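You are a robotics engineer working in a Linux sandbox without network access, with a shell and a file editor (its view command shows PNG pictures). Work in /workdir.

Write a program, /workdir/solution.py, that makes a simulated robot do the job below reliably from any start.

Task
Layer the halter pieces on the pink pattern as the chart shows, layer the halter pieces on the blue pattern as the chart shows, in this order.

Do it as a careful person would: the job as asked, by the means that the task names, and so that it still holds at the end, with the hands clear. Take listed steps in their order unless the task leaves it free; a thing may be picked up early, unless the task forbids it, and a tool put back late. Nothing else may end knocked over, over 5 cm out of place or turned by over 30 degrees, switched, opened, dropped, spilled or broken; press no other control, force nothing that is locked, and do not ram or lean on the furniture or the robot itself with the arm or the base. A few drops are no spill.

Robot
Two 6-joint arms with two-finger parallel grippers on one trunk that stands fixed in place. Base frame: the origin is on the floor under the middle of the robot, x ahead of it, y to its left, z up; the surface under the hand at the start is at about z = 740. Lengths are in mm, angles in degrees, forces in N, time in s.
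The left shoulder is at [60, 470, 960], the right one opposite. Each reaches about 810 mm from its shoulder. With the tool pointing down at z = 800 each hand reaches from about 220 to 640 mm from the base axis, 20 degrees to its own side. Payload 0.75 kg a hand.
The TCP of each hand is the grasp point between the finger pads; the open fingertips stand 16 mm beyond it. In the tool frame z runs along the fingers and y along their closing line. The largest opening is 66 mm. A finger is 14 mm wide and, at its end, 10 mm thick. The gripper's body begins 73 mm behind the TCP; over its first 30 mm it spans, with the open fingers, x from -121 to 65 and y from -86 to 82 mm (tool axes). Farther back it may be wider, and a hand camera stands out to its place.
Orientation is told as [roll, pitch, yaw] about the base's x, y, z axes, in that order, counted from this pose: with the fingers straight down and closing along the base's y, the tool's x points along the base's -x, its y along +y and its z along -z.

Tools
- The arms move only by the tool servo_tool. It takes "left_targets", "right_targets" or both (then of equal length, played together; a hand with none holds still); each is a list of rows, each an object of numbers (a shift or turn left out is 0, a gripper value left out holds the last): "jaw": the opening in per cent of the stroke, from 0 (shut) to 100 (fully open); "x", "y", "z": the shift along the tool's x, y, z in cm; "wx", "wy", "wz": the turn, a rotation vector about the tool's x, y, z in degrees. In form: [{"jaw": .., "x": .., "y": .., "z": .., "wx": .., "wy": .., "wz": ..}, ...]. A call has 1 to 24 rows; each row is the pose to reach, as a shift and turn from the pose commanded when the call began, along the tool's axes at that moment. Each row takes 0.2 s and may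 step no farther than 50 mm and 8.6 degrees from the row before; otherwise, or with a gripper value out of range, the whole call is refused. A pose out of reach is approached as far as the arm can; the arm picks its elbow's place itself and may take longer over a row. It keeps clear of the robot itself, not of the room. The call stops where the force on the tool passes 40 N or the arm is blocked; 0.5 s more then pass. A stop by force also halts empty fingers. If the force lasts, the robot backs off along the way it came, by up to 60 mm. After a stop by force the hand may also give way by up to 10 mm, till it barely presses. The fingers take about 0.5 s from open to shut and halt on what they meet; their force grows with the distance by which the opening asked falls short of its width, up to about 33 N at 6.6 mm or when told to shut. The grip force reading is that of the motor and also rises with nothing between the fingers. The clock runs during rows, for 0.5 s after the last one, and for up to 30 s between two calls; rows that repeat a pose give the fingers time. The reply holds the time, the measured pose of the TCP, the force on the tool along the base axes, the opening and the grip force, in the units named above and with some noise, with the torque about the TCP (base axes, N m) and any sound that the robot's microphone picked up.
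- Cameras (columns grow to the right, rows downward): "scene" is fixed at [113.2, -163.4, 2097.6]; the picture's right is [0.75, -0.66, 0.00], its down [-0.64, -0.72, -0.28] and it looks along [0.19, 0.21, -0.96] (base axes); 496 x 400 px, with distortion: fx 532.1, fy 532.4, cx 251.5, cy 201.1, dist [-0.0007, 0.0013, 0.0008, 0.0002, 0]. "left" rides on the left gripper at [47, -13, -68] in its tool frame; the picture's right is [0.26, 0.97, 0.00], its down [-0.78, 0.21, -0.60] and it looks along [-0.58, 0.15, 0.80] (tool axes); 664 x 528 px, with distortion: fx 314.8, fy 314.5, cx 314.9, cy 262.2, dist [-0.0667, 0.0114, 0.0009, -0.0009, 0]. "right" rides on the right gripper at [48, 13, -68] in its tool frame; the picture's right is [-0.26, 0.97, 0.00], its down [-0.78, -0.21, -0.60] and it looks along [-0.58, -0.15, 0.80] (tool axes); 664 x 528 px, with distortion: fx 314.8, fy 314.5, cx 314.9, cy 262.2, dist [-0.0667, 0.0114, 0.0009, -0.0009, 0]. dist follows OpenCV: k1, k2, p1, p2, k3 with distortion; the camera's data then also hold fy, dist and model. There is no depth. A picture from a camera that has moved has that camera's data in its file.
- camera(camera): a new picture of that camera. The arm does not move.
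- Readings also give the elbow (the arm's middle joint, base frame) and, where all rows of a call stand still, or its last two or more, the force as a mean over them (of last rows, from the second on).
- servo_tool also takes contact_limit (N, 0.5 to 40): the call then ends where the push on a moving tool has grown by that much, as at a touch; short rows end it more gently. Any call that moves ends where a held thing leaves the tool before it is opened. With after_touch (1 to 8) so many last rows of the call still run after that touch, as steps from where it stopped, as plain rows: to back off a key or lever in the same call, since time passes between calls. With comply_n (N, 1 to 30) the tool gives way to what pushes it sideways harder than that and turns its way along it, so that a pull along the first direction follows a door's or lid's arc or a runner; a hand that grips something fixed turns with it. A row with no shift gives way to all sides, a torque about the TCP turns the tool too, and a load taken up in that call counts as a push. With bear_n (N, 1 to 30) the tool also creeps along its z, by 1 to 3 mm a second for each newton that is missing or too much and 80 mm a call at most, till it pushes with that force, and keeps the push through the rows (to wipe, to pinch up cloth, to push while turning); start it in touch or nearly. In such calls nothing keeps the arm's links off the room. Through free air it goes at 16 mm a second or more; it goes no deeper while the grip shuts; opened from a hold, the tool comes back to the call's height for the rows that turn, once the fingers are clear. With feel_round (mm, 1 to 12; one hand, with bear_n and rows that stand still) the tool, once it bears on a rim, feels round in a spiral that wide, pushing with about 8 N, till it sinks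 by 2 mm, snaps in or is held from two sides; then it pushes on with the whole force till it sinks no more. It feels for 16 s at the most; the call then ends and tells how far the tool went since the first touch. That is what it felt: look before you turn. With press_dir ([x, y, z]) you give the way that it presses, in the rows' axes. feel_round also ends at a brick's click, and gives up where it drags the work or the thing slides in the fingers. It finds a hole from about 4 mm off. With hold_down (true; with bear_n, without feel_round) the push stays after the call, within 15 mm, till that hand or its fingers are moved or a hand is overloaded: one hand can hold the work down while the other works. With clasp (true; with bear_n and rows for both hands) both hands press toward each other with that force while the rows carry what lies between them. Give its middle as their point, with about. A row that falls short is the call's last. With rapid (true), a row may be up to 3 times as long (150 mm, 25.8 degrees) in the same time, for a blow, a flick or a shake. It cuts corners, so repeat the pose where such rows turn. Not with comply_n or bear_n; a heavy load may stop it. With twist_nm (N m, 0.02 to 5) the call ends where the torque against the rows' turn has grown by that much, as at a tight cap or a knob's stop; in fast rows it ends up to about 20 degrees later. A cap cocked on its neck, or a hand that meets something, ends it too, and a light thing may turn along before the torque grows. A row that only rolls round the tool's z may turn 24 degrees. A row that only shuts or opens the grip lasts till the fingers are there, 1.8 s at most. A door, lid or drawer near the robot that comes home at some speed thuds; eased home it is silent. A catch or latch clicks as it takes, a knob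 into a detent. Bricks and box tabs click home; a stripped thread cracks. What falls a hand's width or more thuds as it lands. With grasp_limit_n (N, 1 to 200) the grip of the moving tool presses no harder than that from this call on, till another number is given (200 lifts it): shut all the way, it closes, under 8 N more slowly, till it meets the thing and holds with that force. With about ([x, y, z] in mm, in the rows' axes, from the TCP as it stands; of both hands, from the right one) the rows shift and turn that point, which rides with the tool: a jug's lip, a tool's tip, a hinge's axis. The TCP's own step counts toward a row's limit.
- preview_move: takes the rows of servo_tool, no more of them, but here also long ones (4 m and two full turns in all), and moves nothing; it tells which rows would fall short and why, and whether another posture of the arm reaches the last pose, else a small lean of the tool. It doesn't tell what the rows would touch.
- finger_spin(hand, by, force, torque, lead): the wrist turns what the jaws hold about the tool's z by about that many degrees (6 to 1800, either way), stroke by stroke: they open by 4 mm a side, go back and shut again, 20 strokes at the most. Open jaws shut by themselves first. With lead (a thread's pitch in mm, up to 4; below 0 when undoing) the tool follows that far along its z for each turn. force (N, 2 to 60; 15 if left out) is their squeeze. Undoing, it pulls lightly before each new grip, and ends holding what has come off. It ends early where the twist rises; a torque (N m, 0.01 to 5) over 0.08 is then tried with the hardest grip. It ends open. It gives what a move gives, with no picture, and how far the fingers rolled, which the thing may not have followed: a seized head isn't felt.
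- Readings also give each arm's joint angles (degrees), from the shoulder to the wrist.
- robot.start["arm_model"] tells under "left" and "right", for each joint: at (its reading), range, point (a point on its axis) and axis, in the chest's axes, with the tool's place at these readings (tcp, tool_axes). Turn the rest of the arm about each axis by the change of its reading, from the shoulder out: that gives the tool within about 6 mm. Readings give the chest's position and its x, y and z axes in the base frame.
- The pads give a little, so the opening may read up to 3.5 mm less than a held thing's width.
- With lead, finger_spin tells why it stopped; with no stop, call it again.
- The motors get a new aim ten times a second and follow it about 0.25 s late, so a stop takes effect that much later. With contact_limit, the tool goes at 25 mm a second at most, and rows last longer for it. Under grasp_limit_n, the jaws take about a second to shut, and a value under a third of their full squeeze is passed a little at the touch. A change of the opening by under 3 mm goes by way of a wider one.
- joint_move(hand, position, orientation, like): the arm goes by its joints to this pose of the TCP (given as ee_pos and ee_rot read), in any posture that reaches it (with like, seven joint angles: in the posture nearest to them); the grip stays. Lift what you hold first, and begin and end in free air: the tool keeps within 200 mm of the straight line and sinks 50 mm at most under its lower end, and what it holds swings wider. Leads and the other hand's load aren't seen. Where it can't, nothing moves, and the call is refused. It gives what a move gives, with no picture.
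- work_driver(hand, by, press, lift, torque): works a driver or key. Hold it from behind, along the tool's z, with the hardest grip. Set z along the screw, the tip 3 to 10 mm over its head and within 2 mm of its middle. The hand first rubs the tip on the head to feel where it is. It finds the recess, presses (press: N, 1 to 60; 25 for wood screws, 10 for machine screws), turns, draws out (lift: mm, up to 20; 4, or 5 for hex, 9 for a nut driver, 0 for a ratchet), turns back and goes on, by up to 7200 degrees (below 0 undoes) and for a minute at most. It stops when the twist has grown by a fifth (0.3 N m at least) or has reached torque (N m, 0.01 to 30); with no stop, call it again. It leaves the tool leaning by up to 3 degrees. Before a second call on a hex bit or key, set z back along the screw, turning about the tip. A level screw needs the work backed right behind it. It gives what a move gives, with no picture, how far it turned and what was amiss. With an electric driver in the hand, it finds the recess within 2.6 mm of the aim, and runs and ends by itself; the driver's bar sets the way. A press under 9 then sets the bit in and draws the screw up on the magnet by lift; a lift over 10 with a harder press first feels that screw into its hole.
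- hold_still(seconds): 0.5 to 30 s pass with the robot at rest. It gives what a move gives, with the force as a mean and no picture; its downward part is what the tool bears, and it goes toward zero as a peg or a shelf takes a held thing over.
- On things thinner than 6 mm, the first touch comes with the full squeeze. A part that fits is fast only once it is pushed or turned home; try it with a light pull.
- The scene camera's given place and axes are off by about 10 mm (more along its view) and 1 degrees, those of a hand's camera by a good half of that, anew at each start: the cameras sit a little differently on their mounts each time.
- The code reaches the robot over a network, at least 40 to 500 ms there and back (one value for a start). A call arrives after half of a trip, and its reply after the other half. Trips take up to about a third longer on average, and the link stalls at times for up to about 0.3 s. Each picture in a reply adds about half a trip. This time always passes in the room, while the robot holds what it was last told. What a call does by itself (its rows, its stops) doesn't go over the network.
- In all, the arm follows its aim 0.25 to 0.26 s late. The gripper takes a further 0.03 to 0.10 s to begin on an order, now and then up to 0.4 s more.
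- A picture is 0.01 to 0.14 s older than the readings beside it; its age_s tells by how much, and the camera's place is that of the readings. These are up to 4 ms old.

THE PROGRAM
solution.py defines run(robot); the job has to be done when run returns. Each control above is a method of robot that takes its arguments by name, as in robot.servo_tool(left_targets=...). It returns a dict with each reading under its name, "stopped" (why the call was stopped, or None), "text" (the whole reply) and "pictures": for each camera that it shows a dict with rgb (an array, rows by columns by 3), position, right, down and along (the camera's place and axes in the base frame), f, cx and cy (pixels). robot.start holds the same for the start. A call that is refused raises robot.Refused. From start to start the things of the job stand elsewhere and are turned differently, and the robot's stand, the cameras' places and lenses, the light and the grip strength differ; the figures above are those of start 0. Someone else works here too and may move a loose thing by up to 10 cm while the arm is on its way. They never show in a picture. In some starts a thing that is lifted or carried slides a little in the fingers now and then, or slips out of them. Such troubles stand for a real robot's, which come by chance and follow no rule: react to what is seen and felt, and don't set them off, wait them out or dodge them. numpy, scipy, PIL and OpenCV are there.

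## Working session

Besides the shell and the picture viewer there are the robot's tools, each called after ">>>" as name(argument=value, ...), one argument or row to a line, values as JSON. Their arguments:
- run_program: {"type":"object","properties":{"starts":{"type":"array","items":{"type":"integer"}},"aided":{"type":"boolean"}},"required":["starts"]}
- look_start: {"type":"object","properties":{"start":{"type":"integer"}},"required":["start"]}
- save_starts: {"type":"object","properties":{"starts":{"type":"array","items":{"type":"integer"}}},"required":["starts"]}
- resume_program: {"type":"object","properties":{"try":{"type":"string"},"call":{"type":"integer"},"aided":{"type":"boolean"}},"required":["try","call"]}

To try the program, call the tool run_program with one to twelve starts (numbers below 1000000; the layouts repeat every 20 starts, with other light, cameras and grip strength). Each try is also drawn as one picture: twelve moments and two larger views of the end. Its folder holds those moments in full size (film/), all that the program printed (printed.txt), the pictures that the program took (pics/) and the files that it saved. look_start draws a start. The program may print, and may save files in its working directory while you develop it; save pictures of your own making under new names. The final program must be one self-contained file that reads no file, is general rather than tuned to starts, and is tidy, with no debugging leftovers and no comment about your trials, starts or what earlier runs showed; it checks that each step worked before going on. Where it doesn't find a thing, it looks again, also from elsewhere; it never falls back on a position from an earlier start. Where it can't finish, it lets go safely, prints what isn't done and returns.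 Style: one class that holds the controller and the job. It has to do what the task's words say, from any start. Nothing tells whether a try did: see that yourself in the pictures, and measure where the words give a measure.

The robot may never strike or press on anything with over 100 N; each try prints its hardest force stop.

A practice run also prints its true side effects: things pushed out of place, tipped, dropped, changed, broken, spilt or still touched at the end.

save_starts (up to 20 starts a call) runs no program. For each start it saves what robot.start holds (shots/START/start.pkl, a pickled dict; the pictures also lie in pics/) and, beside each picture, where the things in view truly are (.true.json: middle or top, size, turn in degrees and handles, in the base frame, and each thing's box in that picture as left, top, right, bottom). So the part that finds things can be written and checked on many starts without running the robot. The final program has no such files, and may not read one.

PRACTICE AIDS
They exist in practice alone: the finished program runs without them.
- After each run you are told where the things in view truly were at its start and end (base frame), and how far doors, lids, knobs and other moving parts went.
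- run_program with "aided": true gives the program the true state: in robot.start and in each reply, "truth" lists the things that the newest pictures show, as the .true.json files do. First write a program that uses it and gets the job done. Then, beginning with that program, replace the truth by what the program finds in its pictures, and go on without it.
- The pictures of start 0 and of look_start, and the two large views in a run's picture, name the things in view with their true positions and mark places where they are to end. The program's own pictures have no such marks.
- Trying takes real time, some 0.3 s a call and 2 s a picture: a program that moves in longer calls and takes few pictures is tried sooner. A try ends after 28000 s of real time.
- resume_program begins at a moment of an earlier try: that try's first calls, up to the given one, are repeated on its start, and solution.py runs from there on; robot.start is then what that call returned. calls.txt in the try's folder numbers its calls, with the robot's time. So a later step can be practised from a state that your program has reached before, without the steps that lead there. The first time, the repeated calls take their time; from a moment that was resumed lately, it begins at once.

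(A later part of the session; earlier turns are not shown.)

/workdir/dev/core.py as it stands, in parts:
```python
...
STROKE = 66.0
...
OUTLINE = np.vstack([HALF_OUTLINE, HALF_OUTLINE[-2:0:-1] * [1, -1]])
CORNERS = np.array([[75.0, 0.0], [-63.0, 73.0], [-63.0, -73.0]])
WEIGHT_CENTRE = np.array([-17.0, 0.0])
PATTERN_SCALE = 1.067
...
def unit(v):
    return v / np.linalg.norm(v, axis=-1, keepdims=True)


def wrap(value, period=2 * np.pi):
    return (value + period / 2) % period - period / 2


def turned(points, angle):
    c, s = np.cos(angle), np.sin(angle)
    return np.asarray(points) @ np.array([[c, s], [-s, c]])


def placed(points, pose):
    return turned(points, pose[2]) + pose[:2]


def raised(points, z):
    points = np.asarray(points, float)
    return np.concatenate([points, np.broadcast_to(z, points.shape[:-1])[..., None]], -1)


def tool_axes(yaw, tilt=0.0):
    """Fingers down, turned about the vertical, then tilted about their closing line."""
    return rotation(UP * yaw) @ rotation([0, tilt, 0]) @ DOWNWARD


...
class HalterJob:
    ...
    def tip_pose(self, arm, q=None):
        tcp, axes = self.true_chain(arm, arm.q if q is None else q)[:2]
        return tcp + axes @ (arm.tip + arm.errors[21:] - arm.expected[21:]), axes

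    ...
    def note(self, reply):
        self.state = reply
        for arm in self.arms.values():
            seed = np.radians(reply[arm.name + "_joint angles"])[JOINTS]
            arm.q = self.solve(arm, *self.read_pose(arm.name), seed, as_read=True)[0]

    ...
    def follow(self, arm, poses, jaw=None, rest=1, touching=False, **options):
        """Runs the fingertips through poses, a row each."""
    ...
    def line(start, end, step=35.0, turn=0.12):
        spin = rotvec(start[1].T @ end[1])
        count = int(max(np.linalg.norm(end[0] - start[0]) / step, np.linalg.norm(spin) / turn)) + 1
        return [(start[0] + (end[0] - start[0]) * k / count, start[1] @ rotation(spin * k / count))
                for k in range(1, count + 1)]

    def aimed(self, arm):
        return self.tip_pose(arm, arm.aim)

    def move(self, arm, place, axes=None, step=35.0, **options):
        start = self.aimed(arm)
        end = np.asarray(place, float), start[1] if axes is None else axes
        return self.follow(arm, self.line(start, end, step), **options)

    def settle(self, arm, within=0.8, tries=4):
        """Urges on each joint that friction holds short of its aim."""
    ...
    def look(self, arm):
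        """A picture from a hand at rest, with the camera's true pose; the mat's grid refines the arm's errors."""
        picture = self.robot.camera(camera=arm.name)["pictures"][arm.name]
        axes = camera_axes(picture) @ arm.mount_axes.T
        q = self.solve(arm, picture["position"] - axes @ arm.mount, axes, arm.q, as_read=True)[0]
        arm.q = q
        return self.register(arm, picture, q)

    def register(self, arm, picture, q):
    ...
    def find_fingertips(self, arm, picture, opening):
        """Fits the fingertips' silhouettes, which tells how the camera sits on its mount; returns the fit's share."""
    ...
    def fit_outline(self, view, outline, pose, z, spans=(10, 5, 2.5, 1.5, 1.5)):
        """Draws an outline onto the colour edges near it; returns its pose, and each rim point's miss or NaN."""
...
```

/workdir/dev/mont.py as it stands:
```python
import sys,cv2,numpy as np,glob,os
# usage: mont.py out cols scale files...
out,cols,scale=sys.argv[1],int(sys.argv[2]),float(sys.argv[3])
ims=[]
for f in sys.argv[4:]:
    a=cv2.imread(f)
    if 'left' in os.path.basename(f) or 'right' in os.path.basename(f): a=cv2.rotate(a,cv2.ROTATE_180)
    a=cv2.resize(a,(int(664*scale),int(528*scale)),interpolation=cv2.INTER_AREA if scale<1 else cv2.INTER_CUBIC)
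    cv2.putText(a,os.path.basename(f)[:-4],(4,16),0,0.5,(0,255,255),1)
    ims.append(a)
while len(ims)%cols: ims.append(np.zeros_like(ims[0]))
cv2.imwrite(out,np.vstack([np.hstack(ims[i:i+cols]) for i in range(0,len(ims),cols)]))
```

View /workdir/tmp/a.png

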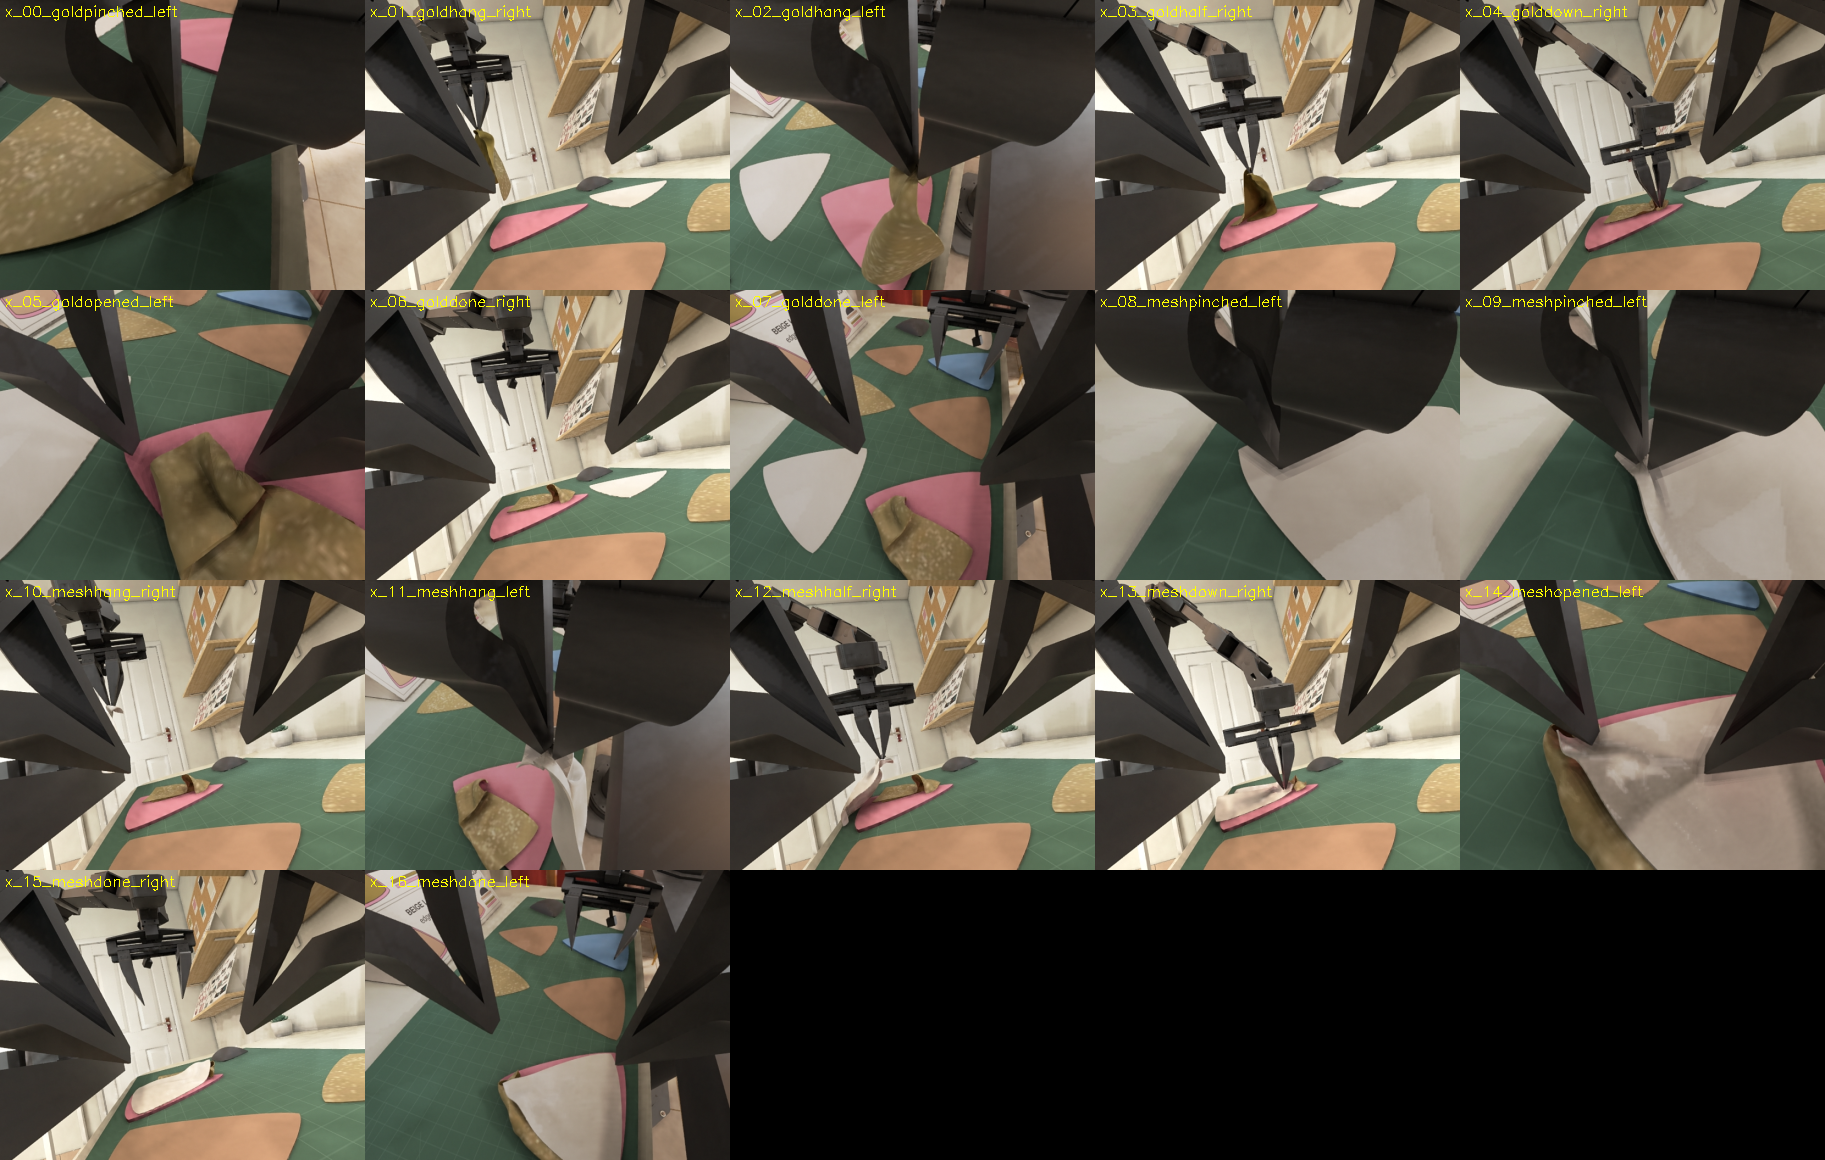

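```bash
cd /workdir && cat > dev/xlib.py <<'EOF'

import pickle, time
np.set_printoptions(precision=1, suppress=True, linewidth=170)
D = np.radians
class Spy:
    def __init__(s, robot): s.r = robot; s.start = robot.start; s.truth = robot.start.get('truth'); s.Refused = robot.Refused
    def camera(s, **k):
        r = s.r.camera(**k); s.truth = r.get('truth'); return r
    def __getattr__(s, n): return getattr(s.r, n)
class X(HalterJob):
    n = 0; off = np.zeros(2)
    def show(s, arm, tag):
        p, R = s.tip_pose(arm); a = s.aimed(arm)[0]; h = arm.name; l = s.state
        print(f"  {tag:8s} t={l['time_s']:.0f} {h[0]} tip {p} miss {p-a} Fz {l[h+'_wrist_force'][2]} open {l[h+'_opening']} {l[h+'_grasp_force']} {(l['stopped'] or '')[:70]}", flush=True)
    def save(s, pic, cam, name):
        cv2.imwrite(f'x_{s.n:02d}_{name}_{cam}.png', pic['rgb'][:, :, ::-1]); s.n += 1
    def tell(s, tag, names):
        for x in s.robot.truth or []:
            if any(n in x['name'] for n in names) and not any(y['centre']==x['centre'] for y in s.robot.start['truth']):
                print('   T', tag, x['name'][:4], [int(v) for v in x['centre']], np.array(x.get('corners', [0])).astype(int).tolist(), x.get('top_z', x.get('yaw')))
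    def snap(s, cam, name, names=()):
        r = s.robot.camera(camera=cam); s.save(r['pictures'][cam], cam, name); s.tell(name, names)
        return r
    def T(s, name, k=0):
        return [x for x in s.robot.start['truth'] if name in x['name']][k]
    def calib(s, arm, centre):
        x, y = centre; sd = arm.side
        s.move(arm, [x, y, 900], tool_axes(0), rest=2)
        pic = s.robot.camera(camera=arm.name)['pictures'][arm.name]
        s.find_fingertips(arm, pic, STROKE)
        s.register(arm, pic, arm.q)
        for p, R in (([x, y, 830], tool_axes(-sd*D(70))), ([x+40, y-sd*70, 850], tool_axes(-sd*D(20), D(-15)))):
            s.move(arm, p, R, rest=2); v = s.look(arm)
    def grip(s, arm, openings, **kw):
        s.note(s.robot.servo_tool(**{arm.name + '_targets': [{'jaw': 100*o/STROKE} for o in openings]}, **kw)); arm.jaw = openings[-1]
    def locate(s, arm, name, near, z, tag='', yaw=0.0):
        s.move(arm, raised(np.asarray(near) + turned([25, 0], yaw), 900), tool_axes(yaw, D(5)), jaw=STROKE, rest=2); v = s.look(arm)
        if tag: s.save(v.picture, arm.name, tag); s.tell(tag, [name, 'pattern'])
        t = min((x for x in s.robot.truth if name in x['name']), key=lambda x: np.linalg.norm(np.array(x['centre'][:2]) - near))
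        c = np.array(t['centre'][:2]); best = None
        for q in np.array(t['corners'])[:, :2]:
            a0 = np.arctan2(*(q - c)[::-1])
            for a in (a0, a0 + D(122), a0 - D(122)):
                pose, miss = s.fit_outline(v, OUTLINE, np.r_[c + s.off - turned(WEIGHT_CENTRE, a), a], z, spans=(8, 4, 2.5, 1.5, 1.5))
                if best is None or (np.abs(miss) < 0.7).sum() > best[0]: best = (np.abs(miss) < 0.7).sum(), np.isfinite(miss).sum(), pose
        print('  piece', best[2][:2], round(np.degrees(wrap(best[2][2])), 1), best[:2], 'top', t['top_z'])
        return best[2], t['top_z']
    def path(s, arm, pts, R, step=15, **kw):
        poses = []; cur = s.aimed(arm)
        for p in pts: poses += s.line(cur, (np.array(p, float), R), step); cur = poses[-1]
        return s.follow(arm, poses, **kw)
    def pinch(s, arm, g, R, w, z, press=2):
        s.move(arm, raised(g, z+40), R, jaw=w, rest=0)
        s.move(arm, raised(g, z+5), R, step=15, rest=1); s.settle(arm, 1.2, 2)
        s.move(arm, raised(g, z-press), R, step=4, rest=1, touching=True); s.show(arm, 'pressed')
        s.grip(arm, [w/2, 0, 0]); s.show(arm, 'pinched')
        return s.state[arm.name + '_opening'] > 0.7
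def variant(robot, n):
    return int(abs(robot.start['pictures']['left']['position'][0])*1e4) % n
EOF
cat > dev/e5.py <<'EOF'
def run(robot):
    s = X(Spy(robot)); L, Rr = s.arms['left'], s.arms['right']
    pk = np.array(s.T('pink')['centre'][:2])
    s.calib(L, pk + [60, 60])
    s.move(Rr, [pk[0]+10, pk[1]-200, 850], tool_axes(D(85), D(-55)), rest=1)
    s.move(L, [pk[0]+10, pk[1], 900], tool_axes(0, D(8)), rest=2); v = s.look(L)
    pat, miss = s.fit_outline(v, OUTLINE*PATTERN_SCALE, [*pk, 0], 753, spans=(20,10,5,2.5,1.5,1.5)); print('pattern', pat); s.off = pat[:2]-pk
    near, z = np.array(s.T('gold')['centre'][:2]), 751
    tests = [(36, 8), (40, 15), (36, 0), (45, 8)]
    k = variant(robot, 4); tests = tests[k:] + tests[:k]
    pose, top = s.locate(L, 'gold', near, z)
    for w, tail in tests:
        print('== test', w, tail)
        u = turned([1, 0], pose[2]); g = placed([75 - tail - w/2, 0], pose); R = tool_axes(wrap(pose[2], np.pi) - D(90))
        if not s.pinch(L, g, R, w, z):
            s.move(L, raised(g, z+30), jaw=w); pose, top = s.locate(L, 'gold', near, z, 'missed'); continue
        s.snap('left', 'pinched', ['gold'])
        length = 150 - tail - w
        s.path(L, [raised(g - u*15, z+40), raised(g - u*length*0.9, z+length), raised(g - u*length, z+length+35)], R, rest=1); s.show(L, 'hung')
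        a = 0.0 if abs(wrap(pose[2])) > 1.5 else np.pi
        target = np.r_[pat[:2], a]; u2 = turned([1, 0], a); R = tool_axes(-D(90)); z = 755
        end = placed([75 - tail - w, 0], target); far = placed([-75, 0], target)
        s.move(L, raised(far, z+length+35), R, step=25, rest=3)
        s.snap('right', 'hang', ['gold']); s.snap('left', 'hang')
        s.path(L, [raised(far, z+length), raised(far + u2*length*0.5, z+length*0.7)], R, step=8, rest=1)
        s.snap('right', 'half', ['gold'])
        s.path(L, [raised(end - u2*15, z+25), raised(end, z+5)], R, step=8, rest=1); s.show(L, 'down')
        s.snap('left', 'down', ['gold'])
        s.grip(L, [10, 30, 60]); s.move(L, raised(end, z+50)); near = pat[:2]
        pose, top = s.locate(L, 'gold', near, z, 'done')
        if top > 760: break
EOF
cat dev/core.py dev/xlib.py dev/e5.py > solution.py
```

```text
(no output)
```

>>> run_program(
  starts=[2,22,42,7],
  aided=true,
)

```text
start 2: the program ran to its end; ended at 61 s after 30 calls; force stops 0; side effects: none; picture: runs/008_start2/film.png
truly, at the start (base frame, mm): gold piece middle [329.0, 466.0, 750.0]; gold piece middle [505.0, 120.0, 750.0]; mesh piece middle [471.0, 293.0, 750.0]; mesh piece middle [295.0, -226.0, 750.0]; lining piece middle [295.0, 120.0, 750.0]; lining piece middle [471.0, -53.0, 750.0]; triangle cup middle [476.0, 466.0, 763.0]; triangle cup middle [476.0, -226.0, 763.0]; pink pattern middle [312.0, 293.0, 751.0], turned -90.0 degrees; blue pattern middle [312.0, -53.0, 751.0], turned -90.0 degrees; green work board middle [400.0, 120.0, 744.0], turned -90.0 degrees; chart middle [729.0, -34.0, 873.0], turned -85.0 degrees
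truly, at the end (base frame, mm): gold piece middle [306.0, 282.0, 763.0]; gold piece middle [505.0, 120.0, 750.0]; mesh piece middle [471.0, 293.0, 750.0]; mesh piece middle [295.0, -226.0, 750.0]; lining piece middle [295.0, 120.0, 750.0]; lining piece middle [471.0, -53.0, 750.0]; triangle cup middle [476.0, 466.0, 763.0]; triangle cup middle [476.0, -226.0, 763.0]; pink pattern middle [312.0, 293.0, 751.0], turned -90.0 degrees; blue pattern middle [312.0, -53.0, 751.0], turned -90.0 degrees; green work board middle [400.0, 120.0, 744.0], turned -90.0 degrees; chart middle [729.0, -34.0, 873.0], turned -85.0 degrees
pattern [312.4 290.5  -0. ]
  piece [312.6 464. ] 180.0 (np.int64(92), np.int64(92)) top 750.0
== test 36 8
  pressed  t=29 l tip [264.  464.5 749.9] miss [0.5 0.5 0.9] Fz 16.3 open 36.0 0.1 
  pinched  t=35 l tip [264.6 464.2 749.8] miss [1.1 0.2 0.8] Fz 17.9 open 2.8 12.1 
   T pinched gold [319, 464, 751] [[360, 390, 750], [365, 535, 754], [254, 478, 750], [267, 440, 755]] 763.0
  hung     t=39 l tip [369.8 469.  890. ] miss [ 0.3  5.  -2. ] Fz -10.0 open 2.2 10.3 
   T hang gold [239, 285, 843] [[230, 257, 794], [264, 289, 788], [245, 335, 804], [183, 252, 806]] 907.0
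   T half gold [279, 289, 783] [[242, 258, 795], [311, 311, 780], [279, 336, 754], [218, 288, 763]] 837.0
  down     t=49 l tip [344.3 288.8 760.1] miss [ 0.9 -1.6  0.1] Fz 6.5 open 2.2 9.9 
   T down gold [313, 279, 765] [[328, 221, 782], [349, 307, 758], [271, 336, 754], [277, 268, 772]] 798.0
   T done gold [306, 282, 763] [[320, 217, 782], [361, 327, 756], [270, 334, 754], [302, 215, 790]] 790.0
  piece [289.3 283.7] 160.1 (np.int64(31), np.int64(85)) top 790.0

start 22: the program ran to its end; ended at 118 s after 52 calls; force stops 0; side effects: none; picture: runs/008_start22/film.png
truly, at the start (base frame, mm): gold piece middle [329.0, 466.0, 750.0]; gold piece middle [505.0, 120.0, 750.0]; mesh piece middle [471.0, 293.0, 750.0]; mesh piece middle [295.0, -226.0, 750.0]; lining piece middle [295.0, 120.0, 750.0]; lining piece middle [471.0, -53.0, 750.0]; triangle cup middle [476.0, 466.0, 763.0]; triangle cup middle [476.0, -226.0, 763.0]; pink pattern middle [312.0, 293.0, 751.0], turned -90.0 degrees; blue pattern middle [312.0, -53.0, 751.0], turned -90.0 degrees; green work board middle [400.0, 120.0, 744.0], turned -90.0 degrees; chart middle [729.0, -34.0, 873.0], turned -85.0 degrees; black thumb nut middle [715.0, -80.0, 1175.0], turned -90.0 degrees; black thumb nut middle [715.0, -140.0, 1175.0], turned -90.0 degrees
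truly, at the end (base frame, mm): gold piece middle [333.0, 466.0, 750.0]; gold piece middle [505.0, 120.0, 750.0]; mesh piece middle [471.0, 293.0, 750.0]; mesh piece middle [295.0, -226.0, 750.0]; lining piece middle [295.0, 120.0, 750.0]; lining piece middle [471.0, -53.0, 750.0]; triangle cup middle [476.0, 466.0, 763.0]; triangle cup middle [476.0, -226.0, 763.0]; pink pattern middle [312.0, 293.0, 751.0], turned -90.0 degrees; blue pattern middle [312.0, -53.0, 751.0], turned -90.0 degrees; green work board middle [400.0, 120.0, 744.0], turned -90.0 degrees; chart middle [729.0, -34.0, 873.0], turned -85.0 degrees
pattern [311.9 291.6  -0. ]
  piece [312.2 465.1] -180.0 (np.int64(87), np.int64(87)) top 750.0
== test 36 8
  pressed  t=31 l tip [260.9 465.7 749.5] miss [-2.3  0.7  0.5] Fz 8.0 open 36.3 0.3 
  pinched  t=37 l tip [260.7 465.9 749. ] miss [-2.5  0.9 -0. ] Fz 7.3 open 0.0 11.1 
   T missed gold [330, 466, 750] [[349, 399, 750], [379, 400, 750], [376, 539, 750], [239, 466, 750]] 750.0
  piece [312.6 465.2] -179.7 (np.int64(90), np.int64(90)) top 750.0
== test 40 15
  pressed  t=50 l tip [270.9 465.7 749.4] miss [-1.8  0.7  0.4] Fz 7.7 open 39.7 0.1 
  pinched  t=56 l tip [271.  465.9 748.9] miss [-1.6  0.9 -0.1] Fz 4.5 open 0.0 7.3 
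   T missed gold [331, 466, 750] [[350, 399, 750], [380, 400, 750], [377, 539, 750], [240, 466, 750]] 750.0
  piece [313.8 465.2] -180.0 (np.int64(90), np.int64(90)) top 750.0
== test 36 0
  pressed  t=70 l tip [256.8 464.3 749.5] miss [ 0.  -0.9  0.5] Fz 6.9 open 36.3 0.0 
  pinched  t=76 l tip [255.4 463.9 748.9] miss [-1.4 -1.3 -0.1] Fz 4.0 open 0.0 6.1 
   T missed gold [333, 466, 750] [[379, 393, 750], [382, 533, 750], [352, 533, 750], [242, 466, 750]] 750.0
  piece [315.9 465.2] -179.9 (np.int64(92), np.int64(92)) top 750.0
== test 45 8
  pressed  t=88 l tip [271.7 465.1 749.3] miss [0.3 0.  0.3] Fz 7.3 open 45.2 0.1 
  pinched  t=95 l tip [271.3 465.  748.8] miss [-0.1 -0.1 -0.2] Fz 8.4 open 0.8 1.4 
   T pinched gold [333, 466, 750] [[261, 448, 750], [379, 394, 750], [379, 539, 750], [261, 483, 750]] 750.0
  hung     t=99 l tip [368.1 465.9 882.1] miss [-0.2  0.6 -0.9] Fz -10.7 open 0.5 0.0 
   T hang gold [333, 466, 750] [[252, 455, 750], [379, 393, 750], [378, 539, 750], [252, 477, 750]] 750.0
   T half gold [333, 466, 750] [[252, 455, 750], [379, 393, 750], [378, 539, 750], [252, 477, 750]] 750.0
  down     t=110 l tip [334.5 292.1 761.7] miss [0.6 0.5 1.7] Fz 6.0 open 0.5 0.1 
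   T down gold [333, 466, 750] [[252, 455, 750], [379, 393, 750], [378, 539, 750], [252, 477, 750]] 750.0
   T done gold [333, 466, 750] [[252, 455, 750], [379, 393, 750], [378, 539, 750], [252, 477, 750]] 750.0
  piece [342.2 480.9] 62.9 (np.int64(63), np.int64(120)) top 750.0

start 42: the program ran to its end; ended at 51 s after 30 calls; force stops 0; side effects: none; picture: runs/008_start42/film.png
truly, at the start (base frame, mm): gold piece middle [330.0, 466.0, 750.0]; gold piece middle [505.0, 120.0, 750.0]; mesh piece middle [471.0, 293.0, 750.0]; mesh piece middle [294.0, -226.0, 750.0]; lining piece middle [295.0, 120.0, 750.0]; lining piece middle [471.0, -53.0, 750.0]; triangle cup middle [476.0, 466.0, 763.0]; triangle cup middle [476.0, -226.0, 763.0]; pink pattern middle [312.0, 293.0, 751.0], turned -90.0 degrees; blue pattern middle [312.0, -53.0, 751.0], turned -90.0 degrees; green work board middle [400.0, 120.0, 744.0], turned -90.0 degrees
truly, at the end (base frame, mm): gold piece middle [300.0, 307.0, 764.0]; gold piece middle [505.0, 120.0, 750.0]; mesh piece middle [471.0, 293.0, 750.0]; mesh piece middle [294.0, -226.0, 750.0]; lining piece middle [295.0, 120.0, 750.0]; lining piece middle [471.0, -53.0, 750.0]; triangle cup middle [476.0, 466.0, 763.0]; triangle cup middle [476.0, -226.0, 763.0]; pink pattern middle [312.0, 293.0, 751.0], turned -90.0 degrees; blue pattern middle [312.0, -53.0, 751.0], turned -90.0 degrees; green work board middle [400.0, 120.0, 744.0], turned -90.0 degrees; chart middle [729.0, -34.0, 873.0], turned -85.0 degrees
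pattern [312.4 291.4  -0. ]
  piece [312.7 464.9] -180.0 (np.int64(92), np.int64(92)) top 750.0
== test 36 8
  pressed  t=28 l tip [262.2 463.8 749.6] miss [-1.5 -1.1  0.6] Fz 14.0 open 35.5 0.0 
  pinched  t=30 l tip [263.4 464.1 749.4] miss [-0.3 -0.7  0.3] Fz 10.2 open 2.4 21.0 
   T pinched gold [317, 468, 751] [[258, 444, 750], [364, 398, 750], [356, 543, 750], [275, 499, 760]] 765.0
  hung     t=34 l tip [368.1 464.4 892.3] miss [-1.6 -0.5  0.3] Fz -9.8 open 2.4 21.5 
   T hang gold [251, 296, 841] [[232, 282, 893], [278, 266, 804], [262, 323, 794], [239, 322, 789]] 909.0
   T half gold [274, 301, 788] [[232, 264, 762], [311, 295, 754], [298, 321, 782], [234, 325, 758]] 844.0
  down     t=44 l tip [344.  292.1 761.2] miss [0.6 0.7 1.2] Fz 6.1 open 2.4 20.6 
   T down gold [307, 303, 764] [[342, 280, 760], [346, 313, 759], [276, 350, 767], [262, 257, 754]] 785.0
   T done gold [300, 307, 764] [[350, 263, 758], [356, 309, 759], [264, 348, 760], [251, 264, 754]] 785.0
  piece [303.4 323.1] 78.9 (np.int64(26), np.int64(90)) top 785.0

start 7: the program ran to its end; ended at 88 s after 55 calls; force stops 0; side effects: none; picture: runs/008_start7/film.png
truly, at the start (base frame, mm): gold piece middle [329.0, 466.0, 750.0]; gold piece middle [505.0, 120.0, 750.0]; mesh piece middle [471.0, 293.0, 750.0]; mesh piece middle [295.0, -226.0, 750.0]; lining piece middle [295.0, 120.0, 750.0]; lining piece middle [471.0, -53.0, 750.0]; triangle cup middle [476.0, 466.0, 763.0]; triangle cup middle [476.0, -226.0, 763.0]; pink pattern middle [312.0, 293.0, 751.0], turned -90.0 degrees; blue pattern middle [312.0, -53.0, 751.0], turned -90.0 degrees; green work board middle [400.0, 120.0, 744.0], turned -90.0 degrees; chart middle [756.0, -65.0, 873.0], turned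 -85.0 degrees; black thumb nut middle [715.0, -80.0, 1175.0], turned -90.0 degrees; black thumb nut middle [715.0, -140.0, 1175.0], turned -90.0 degrees
truly, at the end (base frame, mm): gold piece middle [318.0, 456.0, 750.0]; gold piece middle [505.0, 120.0, 750.0]; mesh piece middle [471.0, 293.0, 750.0]; mesh piece middle [295.0, -226.0, 750.0]; lining piece middle [295.0, 120.0, 750.0]; lining piece middle [471.0, -53.0, 750.0]; triangle cup middle [476.0, 466.0, 763.0]; triangle cup middle [476.0, -226.0, 763.0]; pink pattern middle [312.0, 293.0, 751.0], turned -90.0 degrees; blue pattern middle [312.0, -53.0, 751.0], turned -90.0 degrees; green work board middle [400.0, 120.0, 744.0], turned -90.0 degrees; chart middle [756.0, -65.0, 873.0], turned -85.0 degrees
pattern [311.9 289.5   0. ]
  piece [312.2 463. ] -180.0 (np.int64(90), np.int64(90)) top 750.0
== test 36 8
  pressed  t=28 l tip [267.1 462.9 750.2] miss [ 3.9 -0.   1.2] Fz 12.3 open 36.0 0.3 
  pinched  t=34 l tip [266.1 462.9 750.1] miss [ 3.  -0.   1.1] Fz 13.7 open 8.1 6.2 
   T pinched gold [322, 464, 750] [[362, 389, 750], [371, 534, 750], [272, 496, 752], [268, 440, 754]] 758.0
  hung     t=36 l tip [274.2 463.5 777.2] miss [0. 0. 0.] Fz 7.5 open 0.0 17.6 stopped in row 4 (left hand): the held thing left the tool; the comman
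   T hang gold [318, 456, 750] [[356, 380, 750], [374, 510, 750], [352, 524, 750], [230, 463, 750]] 757.0
   T half gold [318, 456, 750] [[356, 380, 750], [374, 510, 750], [352, 524, 750], [230, 463, 750]] 757.0
  down     t=46 l tip [342.  289.2 760.1] miss [-0.9 -0.3  0.1] Fz 5.0 open 0.0 18.1 
   T down gold [318, 456, 750] [[356, 380, 750], [374, 510, 750], [352, 524, 750], [230, 463, 750]] 757.0
   T done gold [318, 456, 750] [[356, 380, 750], [374, 510, 750], [352, 524, 750], [230, 463, 750]] 757.0
  piece [329.  468.3] 57.7 (np.int64(64), np.int64(120)) top 757.0
== test 40 15
  pressed  t=60 l tip [350.8 501.4 753.8] miss [ 0.4 -0.7  0.8] Fz 6.4 open 39.9 0.1 
  pinched  t=62 l tip [350.  500.2 752.4] miss [-0.4 -1.9 -0.6] Fz 5.0 open 0.0 25.5 
   T missed gold [318, 456, 750] [[356, 380, 750], [374, 510, 750], [352, 524, 750], [230, 463, 750]] 757.0
  piece [329.1 468.2] 57.6 (np.int64(65), np.int64(120)) top 757.0
== test 36 0
  pressed  t=72 l tip [362.4 516.1 753.8] miss [ 2.8 -0.3  0.8] Fz 5.5 open 36.2 0.1 
  pinched  t=74 l tip [362.1 515.9 753.4] miss [ 2.5 -0.4  0.4] Fz 3.9 open 0.0 25.2 
   T missed gold [318, 456, 750] [[356, 380, 750], [374, 510, 750], [352, 524, 750], [230, 463, 750]] 757.0
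  piece [328.8 468.6] 58.2 (np.int64(61), np.int64(120)) top 757.0
== test 45 8
  pressed  t=83 l tip [351.5 506.1 751.8] miss [-0.8 -0.3 -1.2] Fz 6.7 open 45.0 0.1 
  pinched  t=84 l tip [351.7 505.3 751.8] miss [-0.6 -1.1 -1.2] Fz 5.3 open 0.1 25.8 
   T missed gold [318, 456, 750] [[356, 380, 750], [374, 510, 750], [352, 524, 750], [230, 463, 750]] 757.0
  piece [299.  453.7] 174.5 (np.int64(61), np.int64(120)) top 757.0
```

```bash
ls /workdir/runs
```

```text
002_start2
003_start2
004_start16
005_start2
006_start2
007_start2
008_start2
008_start22
008_start42
008_start7
```

```bash
cd /workdir && python3 dev/mont.py tmp/a.png 6 0.45 runs/008_start2/x_*.png runs/008_start42/x_*.png; sed -n 1,200p runs/008_start22/calls.txt | cut -c1-200 | sed -n 15,24p; cut -c1-260 runs/003_start2/calls.txt | grep -n bear
```

```text
15 29.4 s servo_tool
16 30.7 s servo_tool
17 37.3 s servo_tool
18 38.4 s servo_tool
19 42.4 s servo_tool
20 42.6 s camera
21 46.7 s servo_tool
22 48.2 s servo_tool
23 49.6 s servo_tool
24 56.3 s servo_tool
```

View /workdir/tmp/a.png

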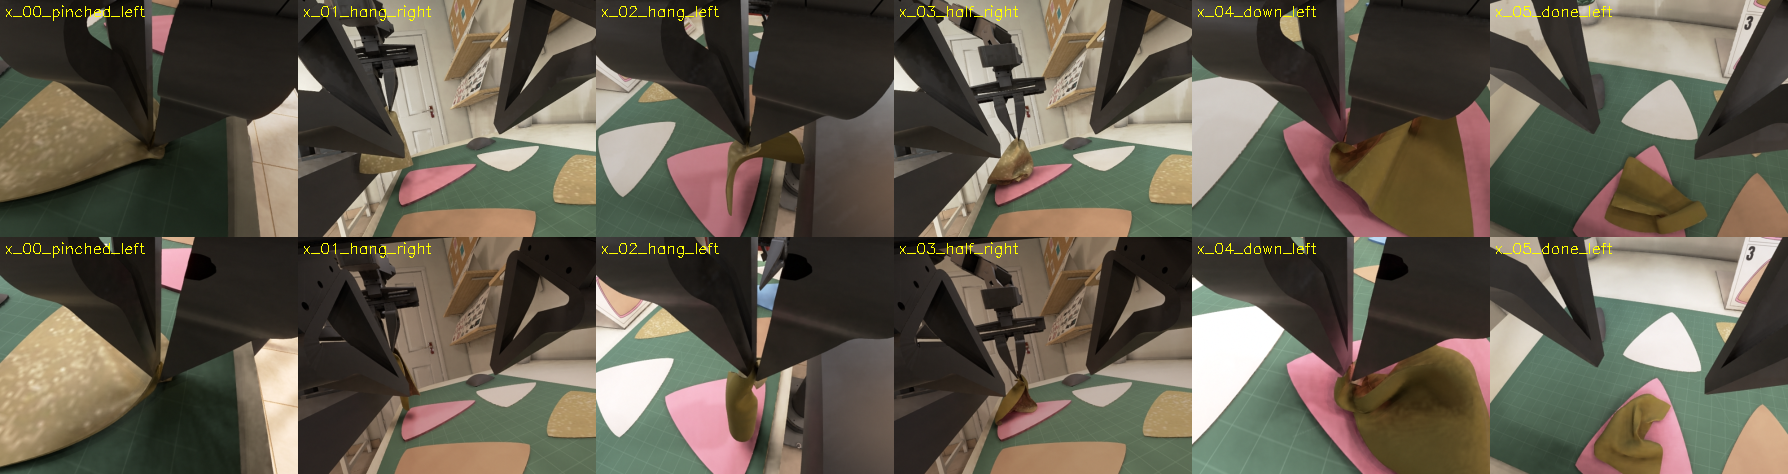

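```bash
cd /workdir && cat > dev/crop.py <<'EOF'
import sys,cv2,numpy as np,os
# crop.py out cols scale x0 y0 x1 y1 files   (crop after rotating)
out,cols,scale=sys.argv[1],int(sys.argv[2]),float(sys.argv[3]); x0,y0,x1,y1=map(int,sys.argv[4:8]); ims=[]
for f in sys.argv[8:]:
    a=cv2.imread(f)
    if 'left' in os.path.basename(f) or 'right' in os.path.basename(f): a=cv2.rotate(a,cv2.ROTATE_180)
    a=cv2.resize(a[y0:y1,x0:x1],None,fx=scale,fy=scale,interpolation=cv2.INTER_AREA if scale<1 else cv2.INTER_CUBIC)
    a=(255*(a/255.)**0.8).astype(np.uint8)
    cv2.putText(a,f.split('/')[-2][4:].replace('start','s')+' '+os.path.basename(f)[2:-4],(4,14),0,0.45,(0,255,255),1); ims.append(a)
while len(ims)%cols: ims.append(np.zeros_like(ims[0]))
cv2.imwrite(out,np.vstack([np.hstack(ims[i:i+cols]) for i in range(0,len(ims),cols)]))
EOF
python3 dev/crop.py tmp/a.png 3 1.1 150 200 664 528 runs/008_start{2,42}/x_0[02]*.png runs/008_start{2,42}/x_0[45]*.png runs/008_start22/x_09*
```

```text
[ WARN:0@0.666] global loadsave.cpp:275 findDecoder imread_('runs/008_start22/x_09*'): can't open/read file: check file path/integrity
Traceback (most recent call last):
  File "/workdir/dev/crop.py", line 7, in <module>
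    a=cv2.resize(a[y0:y1,x0:x1],None,fx=scale,fy=scale,interpolation=cv2.INTER_AREA if scale<1 else cv2.INTER_CUBIC)
                 ~^^^^^^^^^^^^^
TypeError: 'NoneType' object is not subscriptable
```

View /workdir/tmp/a.png

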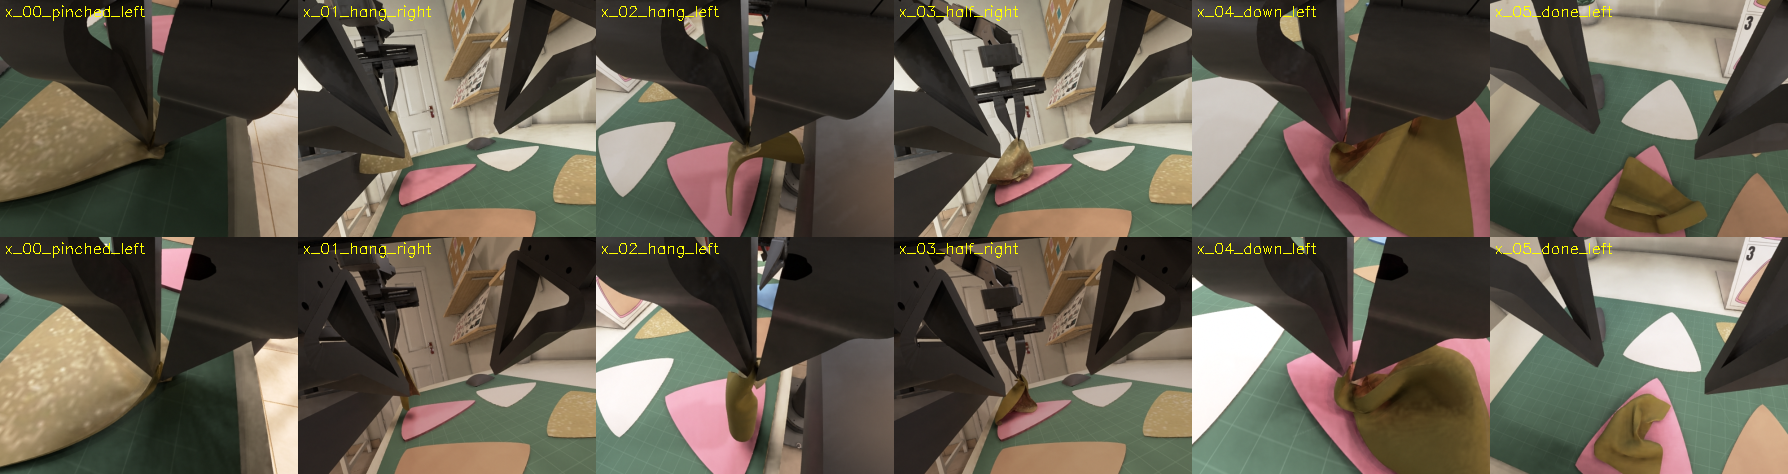

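```bash
cd /workdir && python3 dev/crop.py tmp/a.png 3 1.1 150 200 664 528 runs/008_start{2,42}/x_0[02]*.png runs/008_start{2,42}/x_0[45]*.png runs/008_start22/x_08*
```

```text
(no output)
```

View /workdir/tmp/a.png

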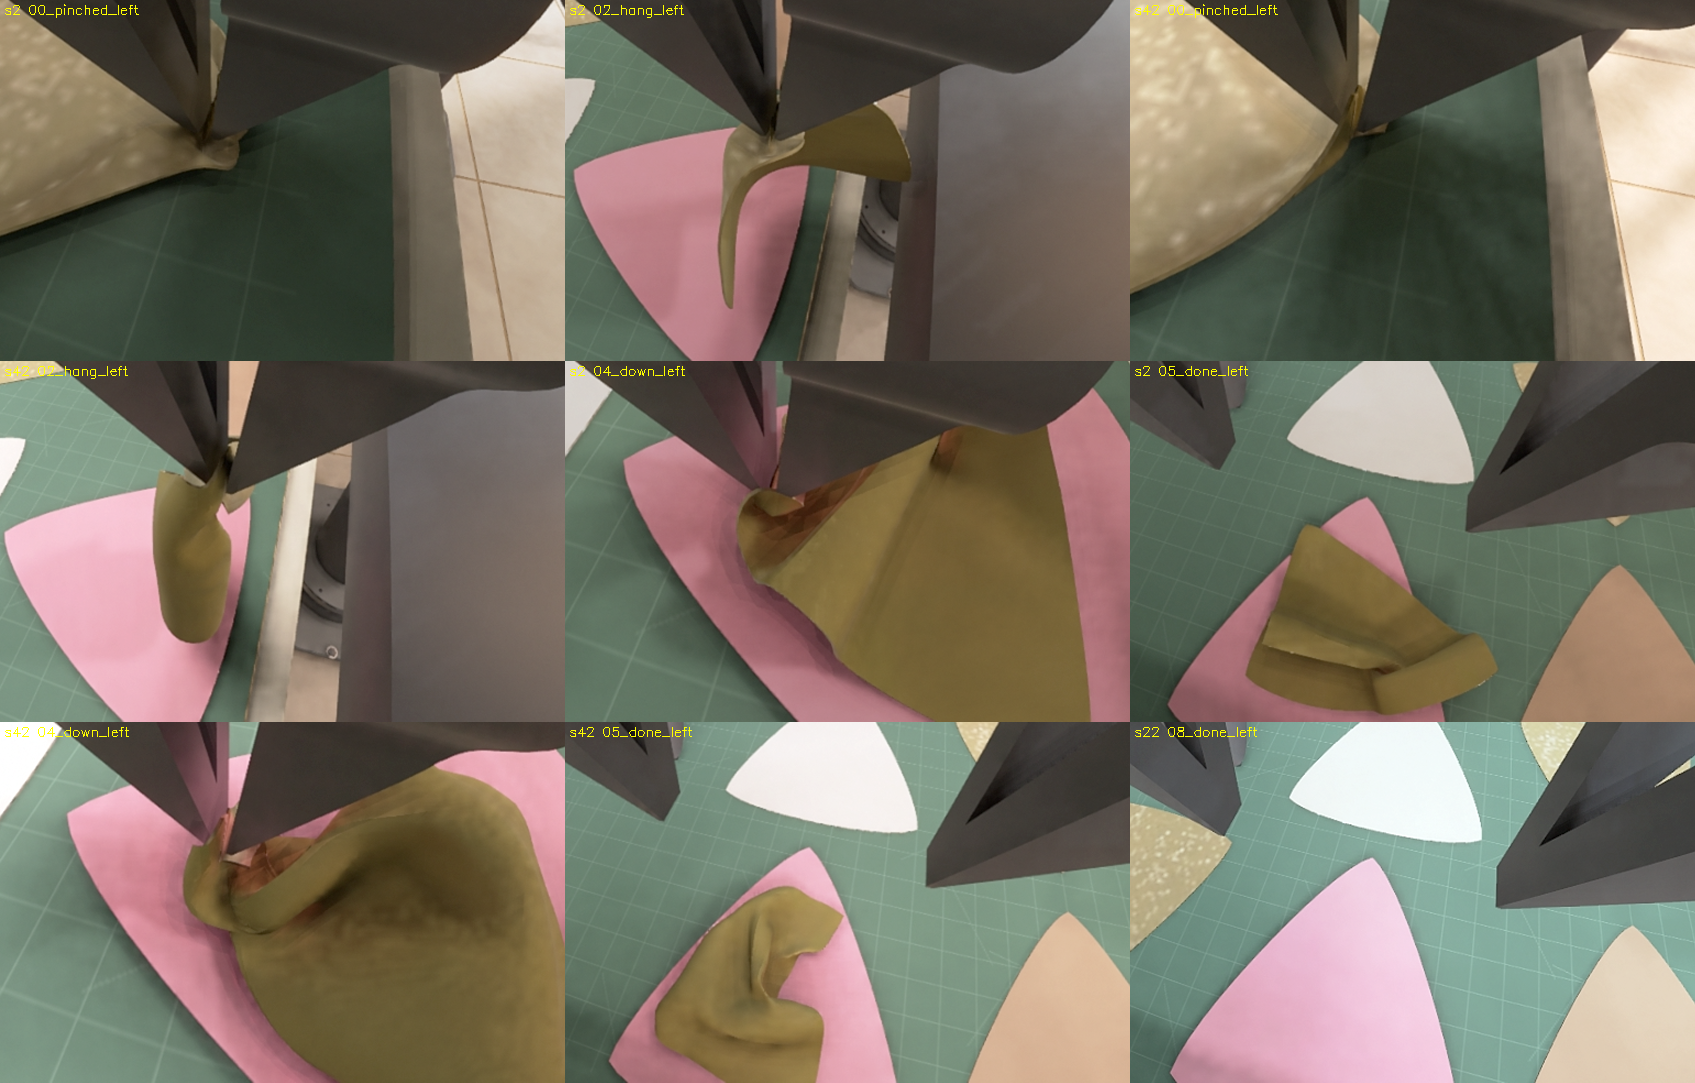

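```bash
cd /workdir && python3 - <<'EOF'
s=open('dev/xlib.py').read()
s=s.replace("D = np.radians\n","D = np.radians\n_log = open('log.txt', 'w')\ndef print(*a, **k):\n    _log.write(' '.join(str(x) for x in a) + '\\n'); _log.flush()\n")
a=s.index("    def pinch("); b=s.index("def variant")
s=s[:a]+'''    def touch(s, arm, g, R, z, force):
        h = arm.name
        s.move(arm, raised(g, z+9), R, step=15, rest=1); s.settle(arm, 1.2, 2)
        s.move(arm, raised(g, z+2.5), R, step=3, rest=2, touching=True); base = s.state[h+'_wrist_force'][2]
        step = np.clip((np.linalg.norm(g - arm.points[1, :2])/330)**2, 0.6, 3); depth = z + 0.5 - step/2; rec = [(round(s.tip_pose(arm)[0][2], 1), base)]
        for k in range(10):
            s.move(arm, raised(g, depth), R, step=3, rest=1, touching=True); f = s.state[h+'_wrist_force'][2]; rec.append((round(s.tip_pose(arm)[0][2], 1), f))
            if f - base > force and s.tip_pose(arm)[0][2] < z + 2: break
            depth -= step
        print('  touch', ' '.join(f'{a}:{b}' for a, b in rec), 'xy', s.tip_pose(arm)[0][:2] - g)
        return s.tip_pose(arm)[0][2]
    def pinch(s, arm, g, R, w, z, force=4):
        s.move(arm, raised(g, z+40), R, jaw=w, rest=0); h = arm.name
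        z = s.touch(arm, g, R, z, force); rec = []
        for k in range(4):
            t = s.state['time_s']; s.grip(arm, [0]); rec.append(f"{s.state['time_s']-t:.1f}s {s.state[h+'_opening']}mm {s.state[h+'_grasp_force']}N")
            if k == 0 and not hasattr(s, 'told'): s.told = 1; print('   text', s.state['text'][:150].replace(chr(10), ' '))
            if s.state[h+'_opening'] < 3 and k: break
        print('  shut', rec)
        s.move(arm, raised(g, z+15), step=4, rest=1); s.show(arm, 'lifted')
        return s.state[h + '_opening'] > 0.7 and not s.state['stopped'], z
'''+s[b:]
open('dev/xlib.py','w').write(s)
EOF
cat > dev/e6.py <<'EOF'
def run(robot):
    s = X(Spy(robot)); L, Rr = s.arms['left'], s.arms['right']
    rng = np.random.default_rng(int(robot.start['pictures']['left']['rgb'].sum()))
    pk = np.array(s.T('pink')['centre'][:2]); bl = np.array(s.T('blue')['centre'][:2])
    s.calib(L, pk + [60, 60]); s.calib(Rr, bl + [60, -60])
    s.move(Rr, [bl[0]+10, bl[1], 900], tool_axes(0, D(8)), rest=2); v = s.look(Rr)
    pat, miss = s.fit_outline(v, OUTLINE*PATTERN_SCALE, [*bl, 0], 753, spans=(20,10,5,2.5,1.5,1.5)); s.off = pat[:2]-bl
    def take(arm, name, k, corner, out, tests):
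        near = np.array(s.T(name, k)['centre'][:2])
        for w, tail, F in tests:
            pose, top = s.locate(arm, name, near - [30*(near[0] > 450), 0], 751)
            if top > 752: return None
            c = placed(CORNERS[corner], pose); u = unit(c - placed(WEIGHT_CENTRE, pose)) if out is None else np.array(out)
            g = c - unit(c - placed(WEIGHT_CENTRE, pose))*(tail + w/2); yaw = wrap(np.arctan2(u[1], u[0]) - D(90) + arm.side*D(45), np.pi) - arm.side*D(45)
            print('== pinch', name, k, 'w', w, 'tail', tail, 'F', F)
            ok, z = s.pinch(arm, g, tool_axes(yaw), w, 751, F)
            if ok: return pose, g, u, tool_axes(yaw), w, tail, z
            s.move(arm, raised(g, z+30), jaw=w)
    def small():
        return [(int(rng.choice([24, 28, 32])), int(rng.choice([-3, 2, 8])), int(rng.choice([3, 8]))), (34, 6, 6), (42, 12, 6)]
    def release(arm, d, z, sweep):
        p, R = s.aimed(arm); d = raised(d, 0)
        if sweep:
            s.follow(arm, [(p + d*k, R) for k in (3, 7, 12, 18, 26, 34, 42, 50)], jaw=[5, 10, 16, 24, 30, 30, 30, 30], rest=1)
        else: s.grip(arm, [12])
        s.move(arm, s.aimed(arm)[0] + [0, 0, 50], step=15)
    # gold1: direct peel toward -y
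    r = take(L, 'gold', 0, 2, [0.0, 1.0], small()[1:] if rng.random() < 0.5 else small())
    if r:
        pose, g, u, R, w, tail, z = r; H = int(rng.choice([25, 40, 60])); sweep = rng.random() < 0.5; print('== peel H', H, 'sweep', sweep)
        s.path(L, [raised(g - u*25, z+H*0.8), raised(g - u*60, z+H), raised(g - u*130, z+H)], R, step=8); s.snap('left', 'peel1', ['gold'])
        s.path(L, [raised(g - u*230, z+H), raised(g - u*275, z+14)], R, step=8); s.show(L, 'down'); s.snap('left', 'peel2', ['gold'])
        release(L, -u, z, sweep); s.locate(L, 'gold', pk + [0, 20], 753, 'peeled')
    s.move(L, [330, 400, 930], tool_axes(0))
    def hang_lay(arm, name, r, target, z1, flip):
        pose, g, u, R, w, tail, z = r; length = 150 - tail - w
        s.path(arm, [raised(g - u*15, z+40), raised(g - u*length*0.8, z+length), raised(g - u*length*0.9, z+length+35)], R, rest=0)
        u2 = turned([1, 0], target[2]); end = placed([75 - tail - w + 5*flip, 0], target); far = placed([-75 - 15*flip, 0], target)
        s.move(arm, raised(far, z1+length+35), R, step=25, rest=3); s.show(arm, 'hung'); s.snap(arm.name, name+'hang', [name])
        s.path(arm, [raised(far, z1+length), raised(far + u2*length*0.6, z1+length*0.7), raised(end - u2*15, z1+30), raised(end, z1+(12 if flip else 3))], R, step=8, rest=1); s.show(arm, 'down')
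        sweep = flip and rng.random() < 0.5; print('== lay flip', flip, 'sweep', sweep, 'target', target[:2])
        if flip: s.snap(arm.name, name+'down', [name])
        release(arm, u2, z1, sweep); s.locate(arm, name, target[:2] - [30*(target[0] > 450), 0], z1, name+'done')
    r = take(Rr, 'gold', 1, 0, None, small())
    if r: hang_lay(Rr, 'gold', r, pat, 755, True)
    for name, k in (('lining', 0), ('mesh', 1)):
        r = take(Rr, name, k, 0, None, small())
        if r: hang_lay(Rr, name, r, np.r_[r[0][:2] + [10, 0], 0], 751, False)
EOF
cat dev/core.py dev/xlib.py dev/e6.py > solution.py
```

```text
(no output)
```

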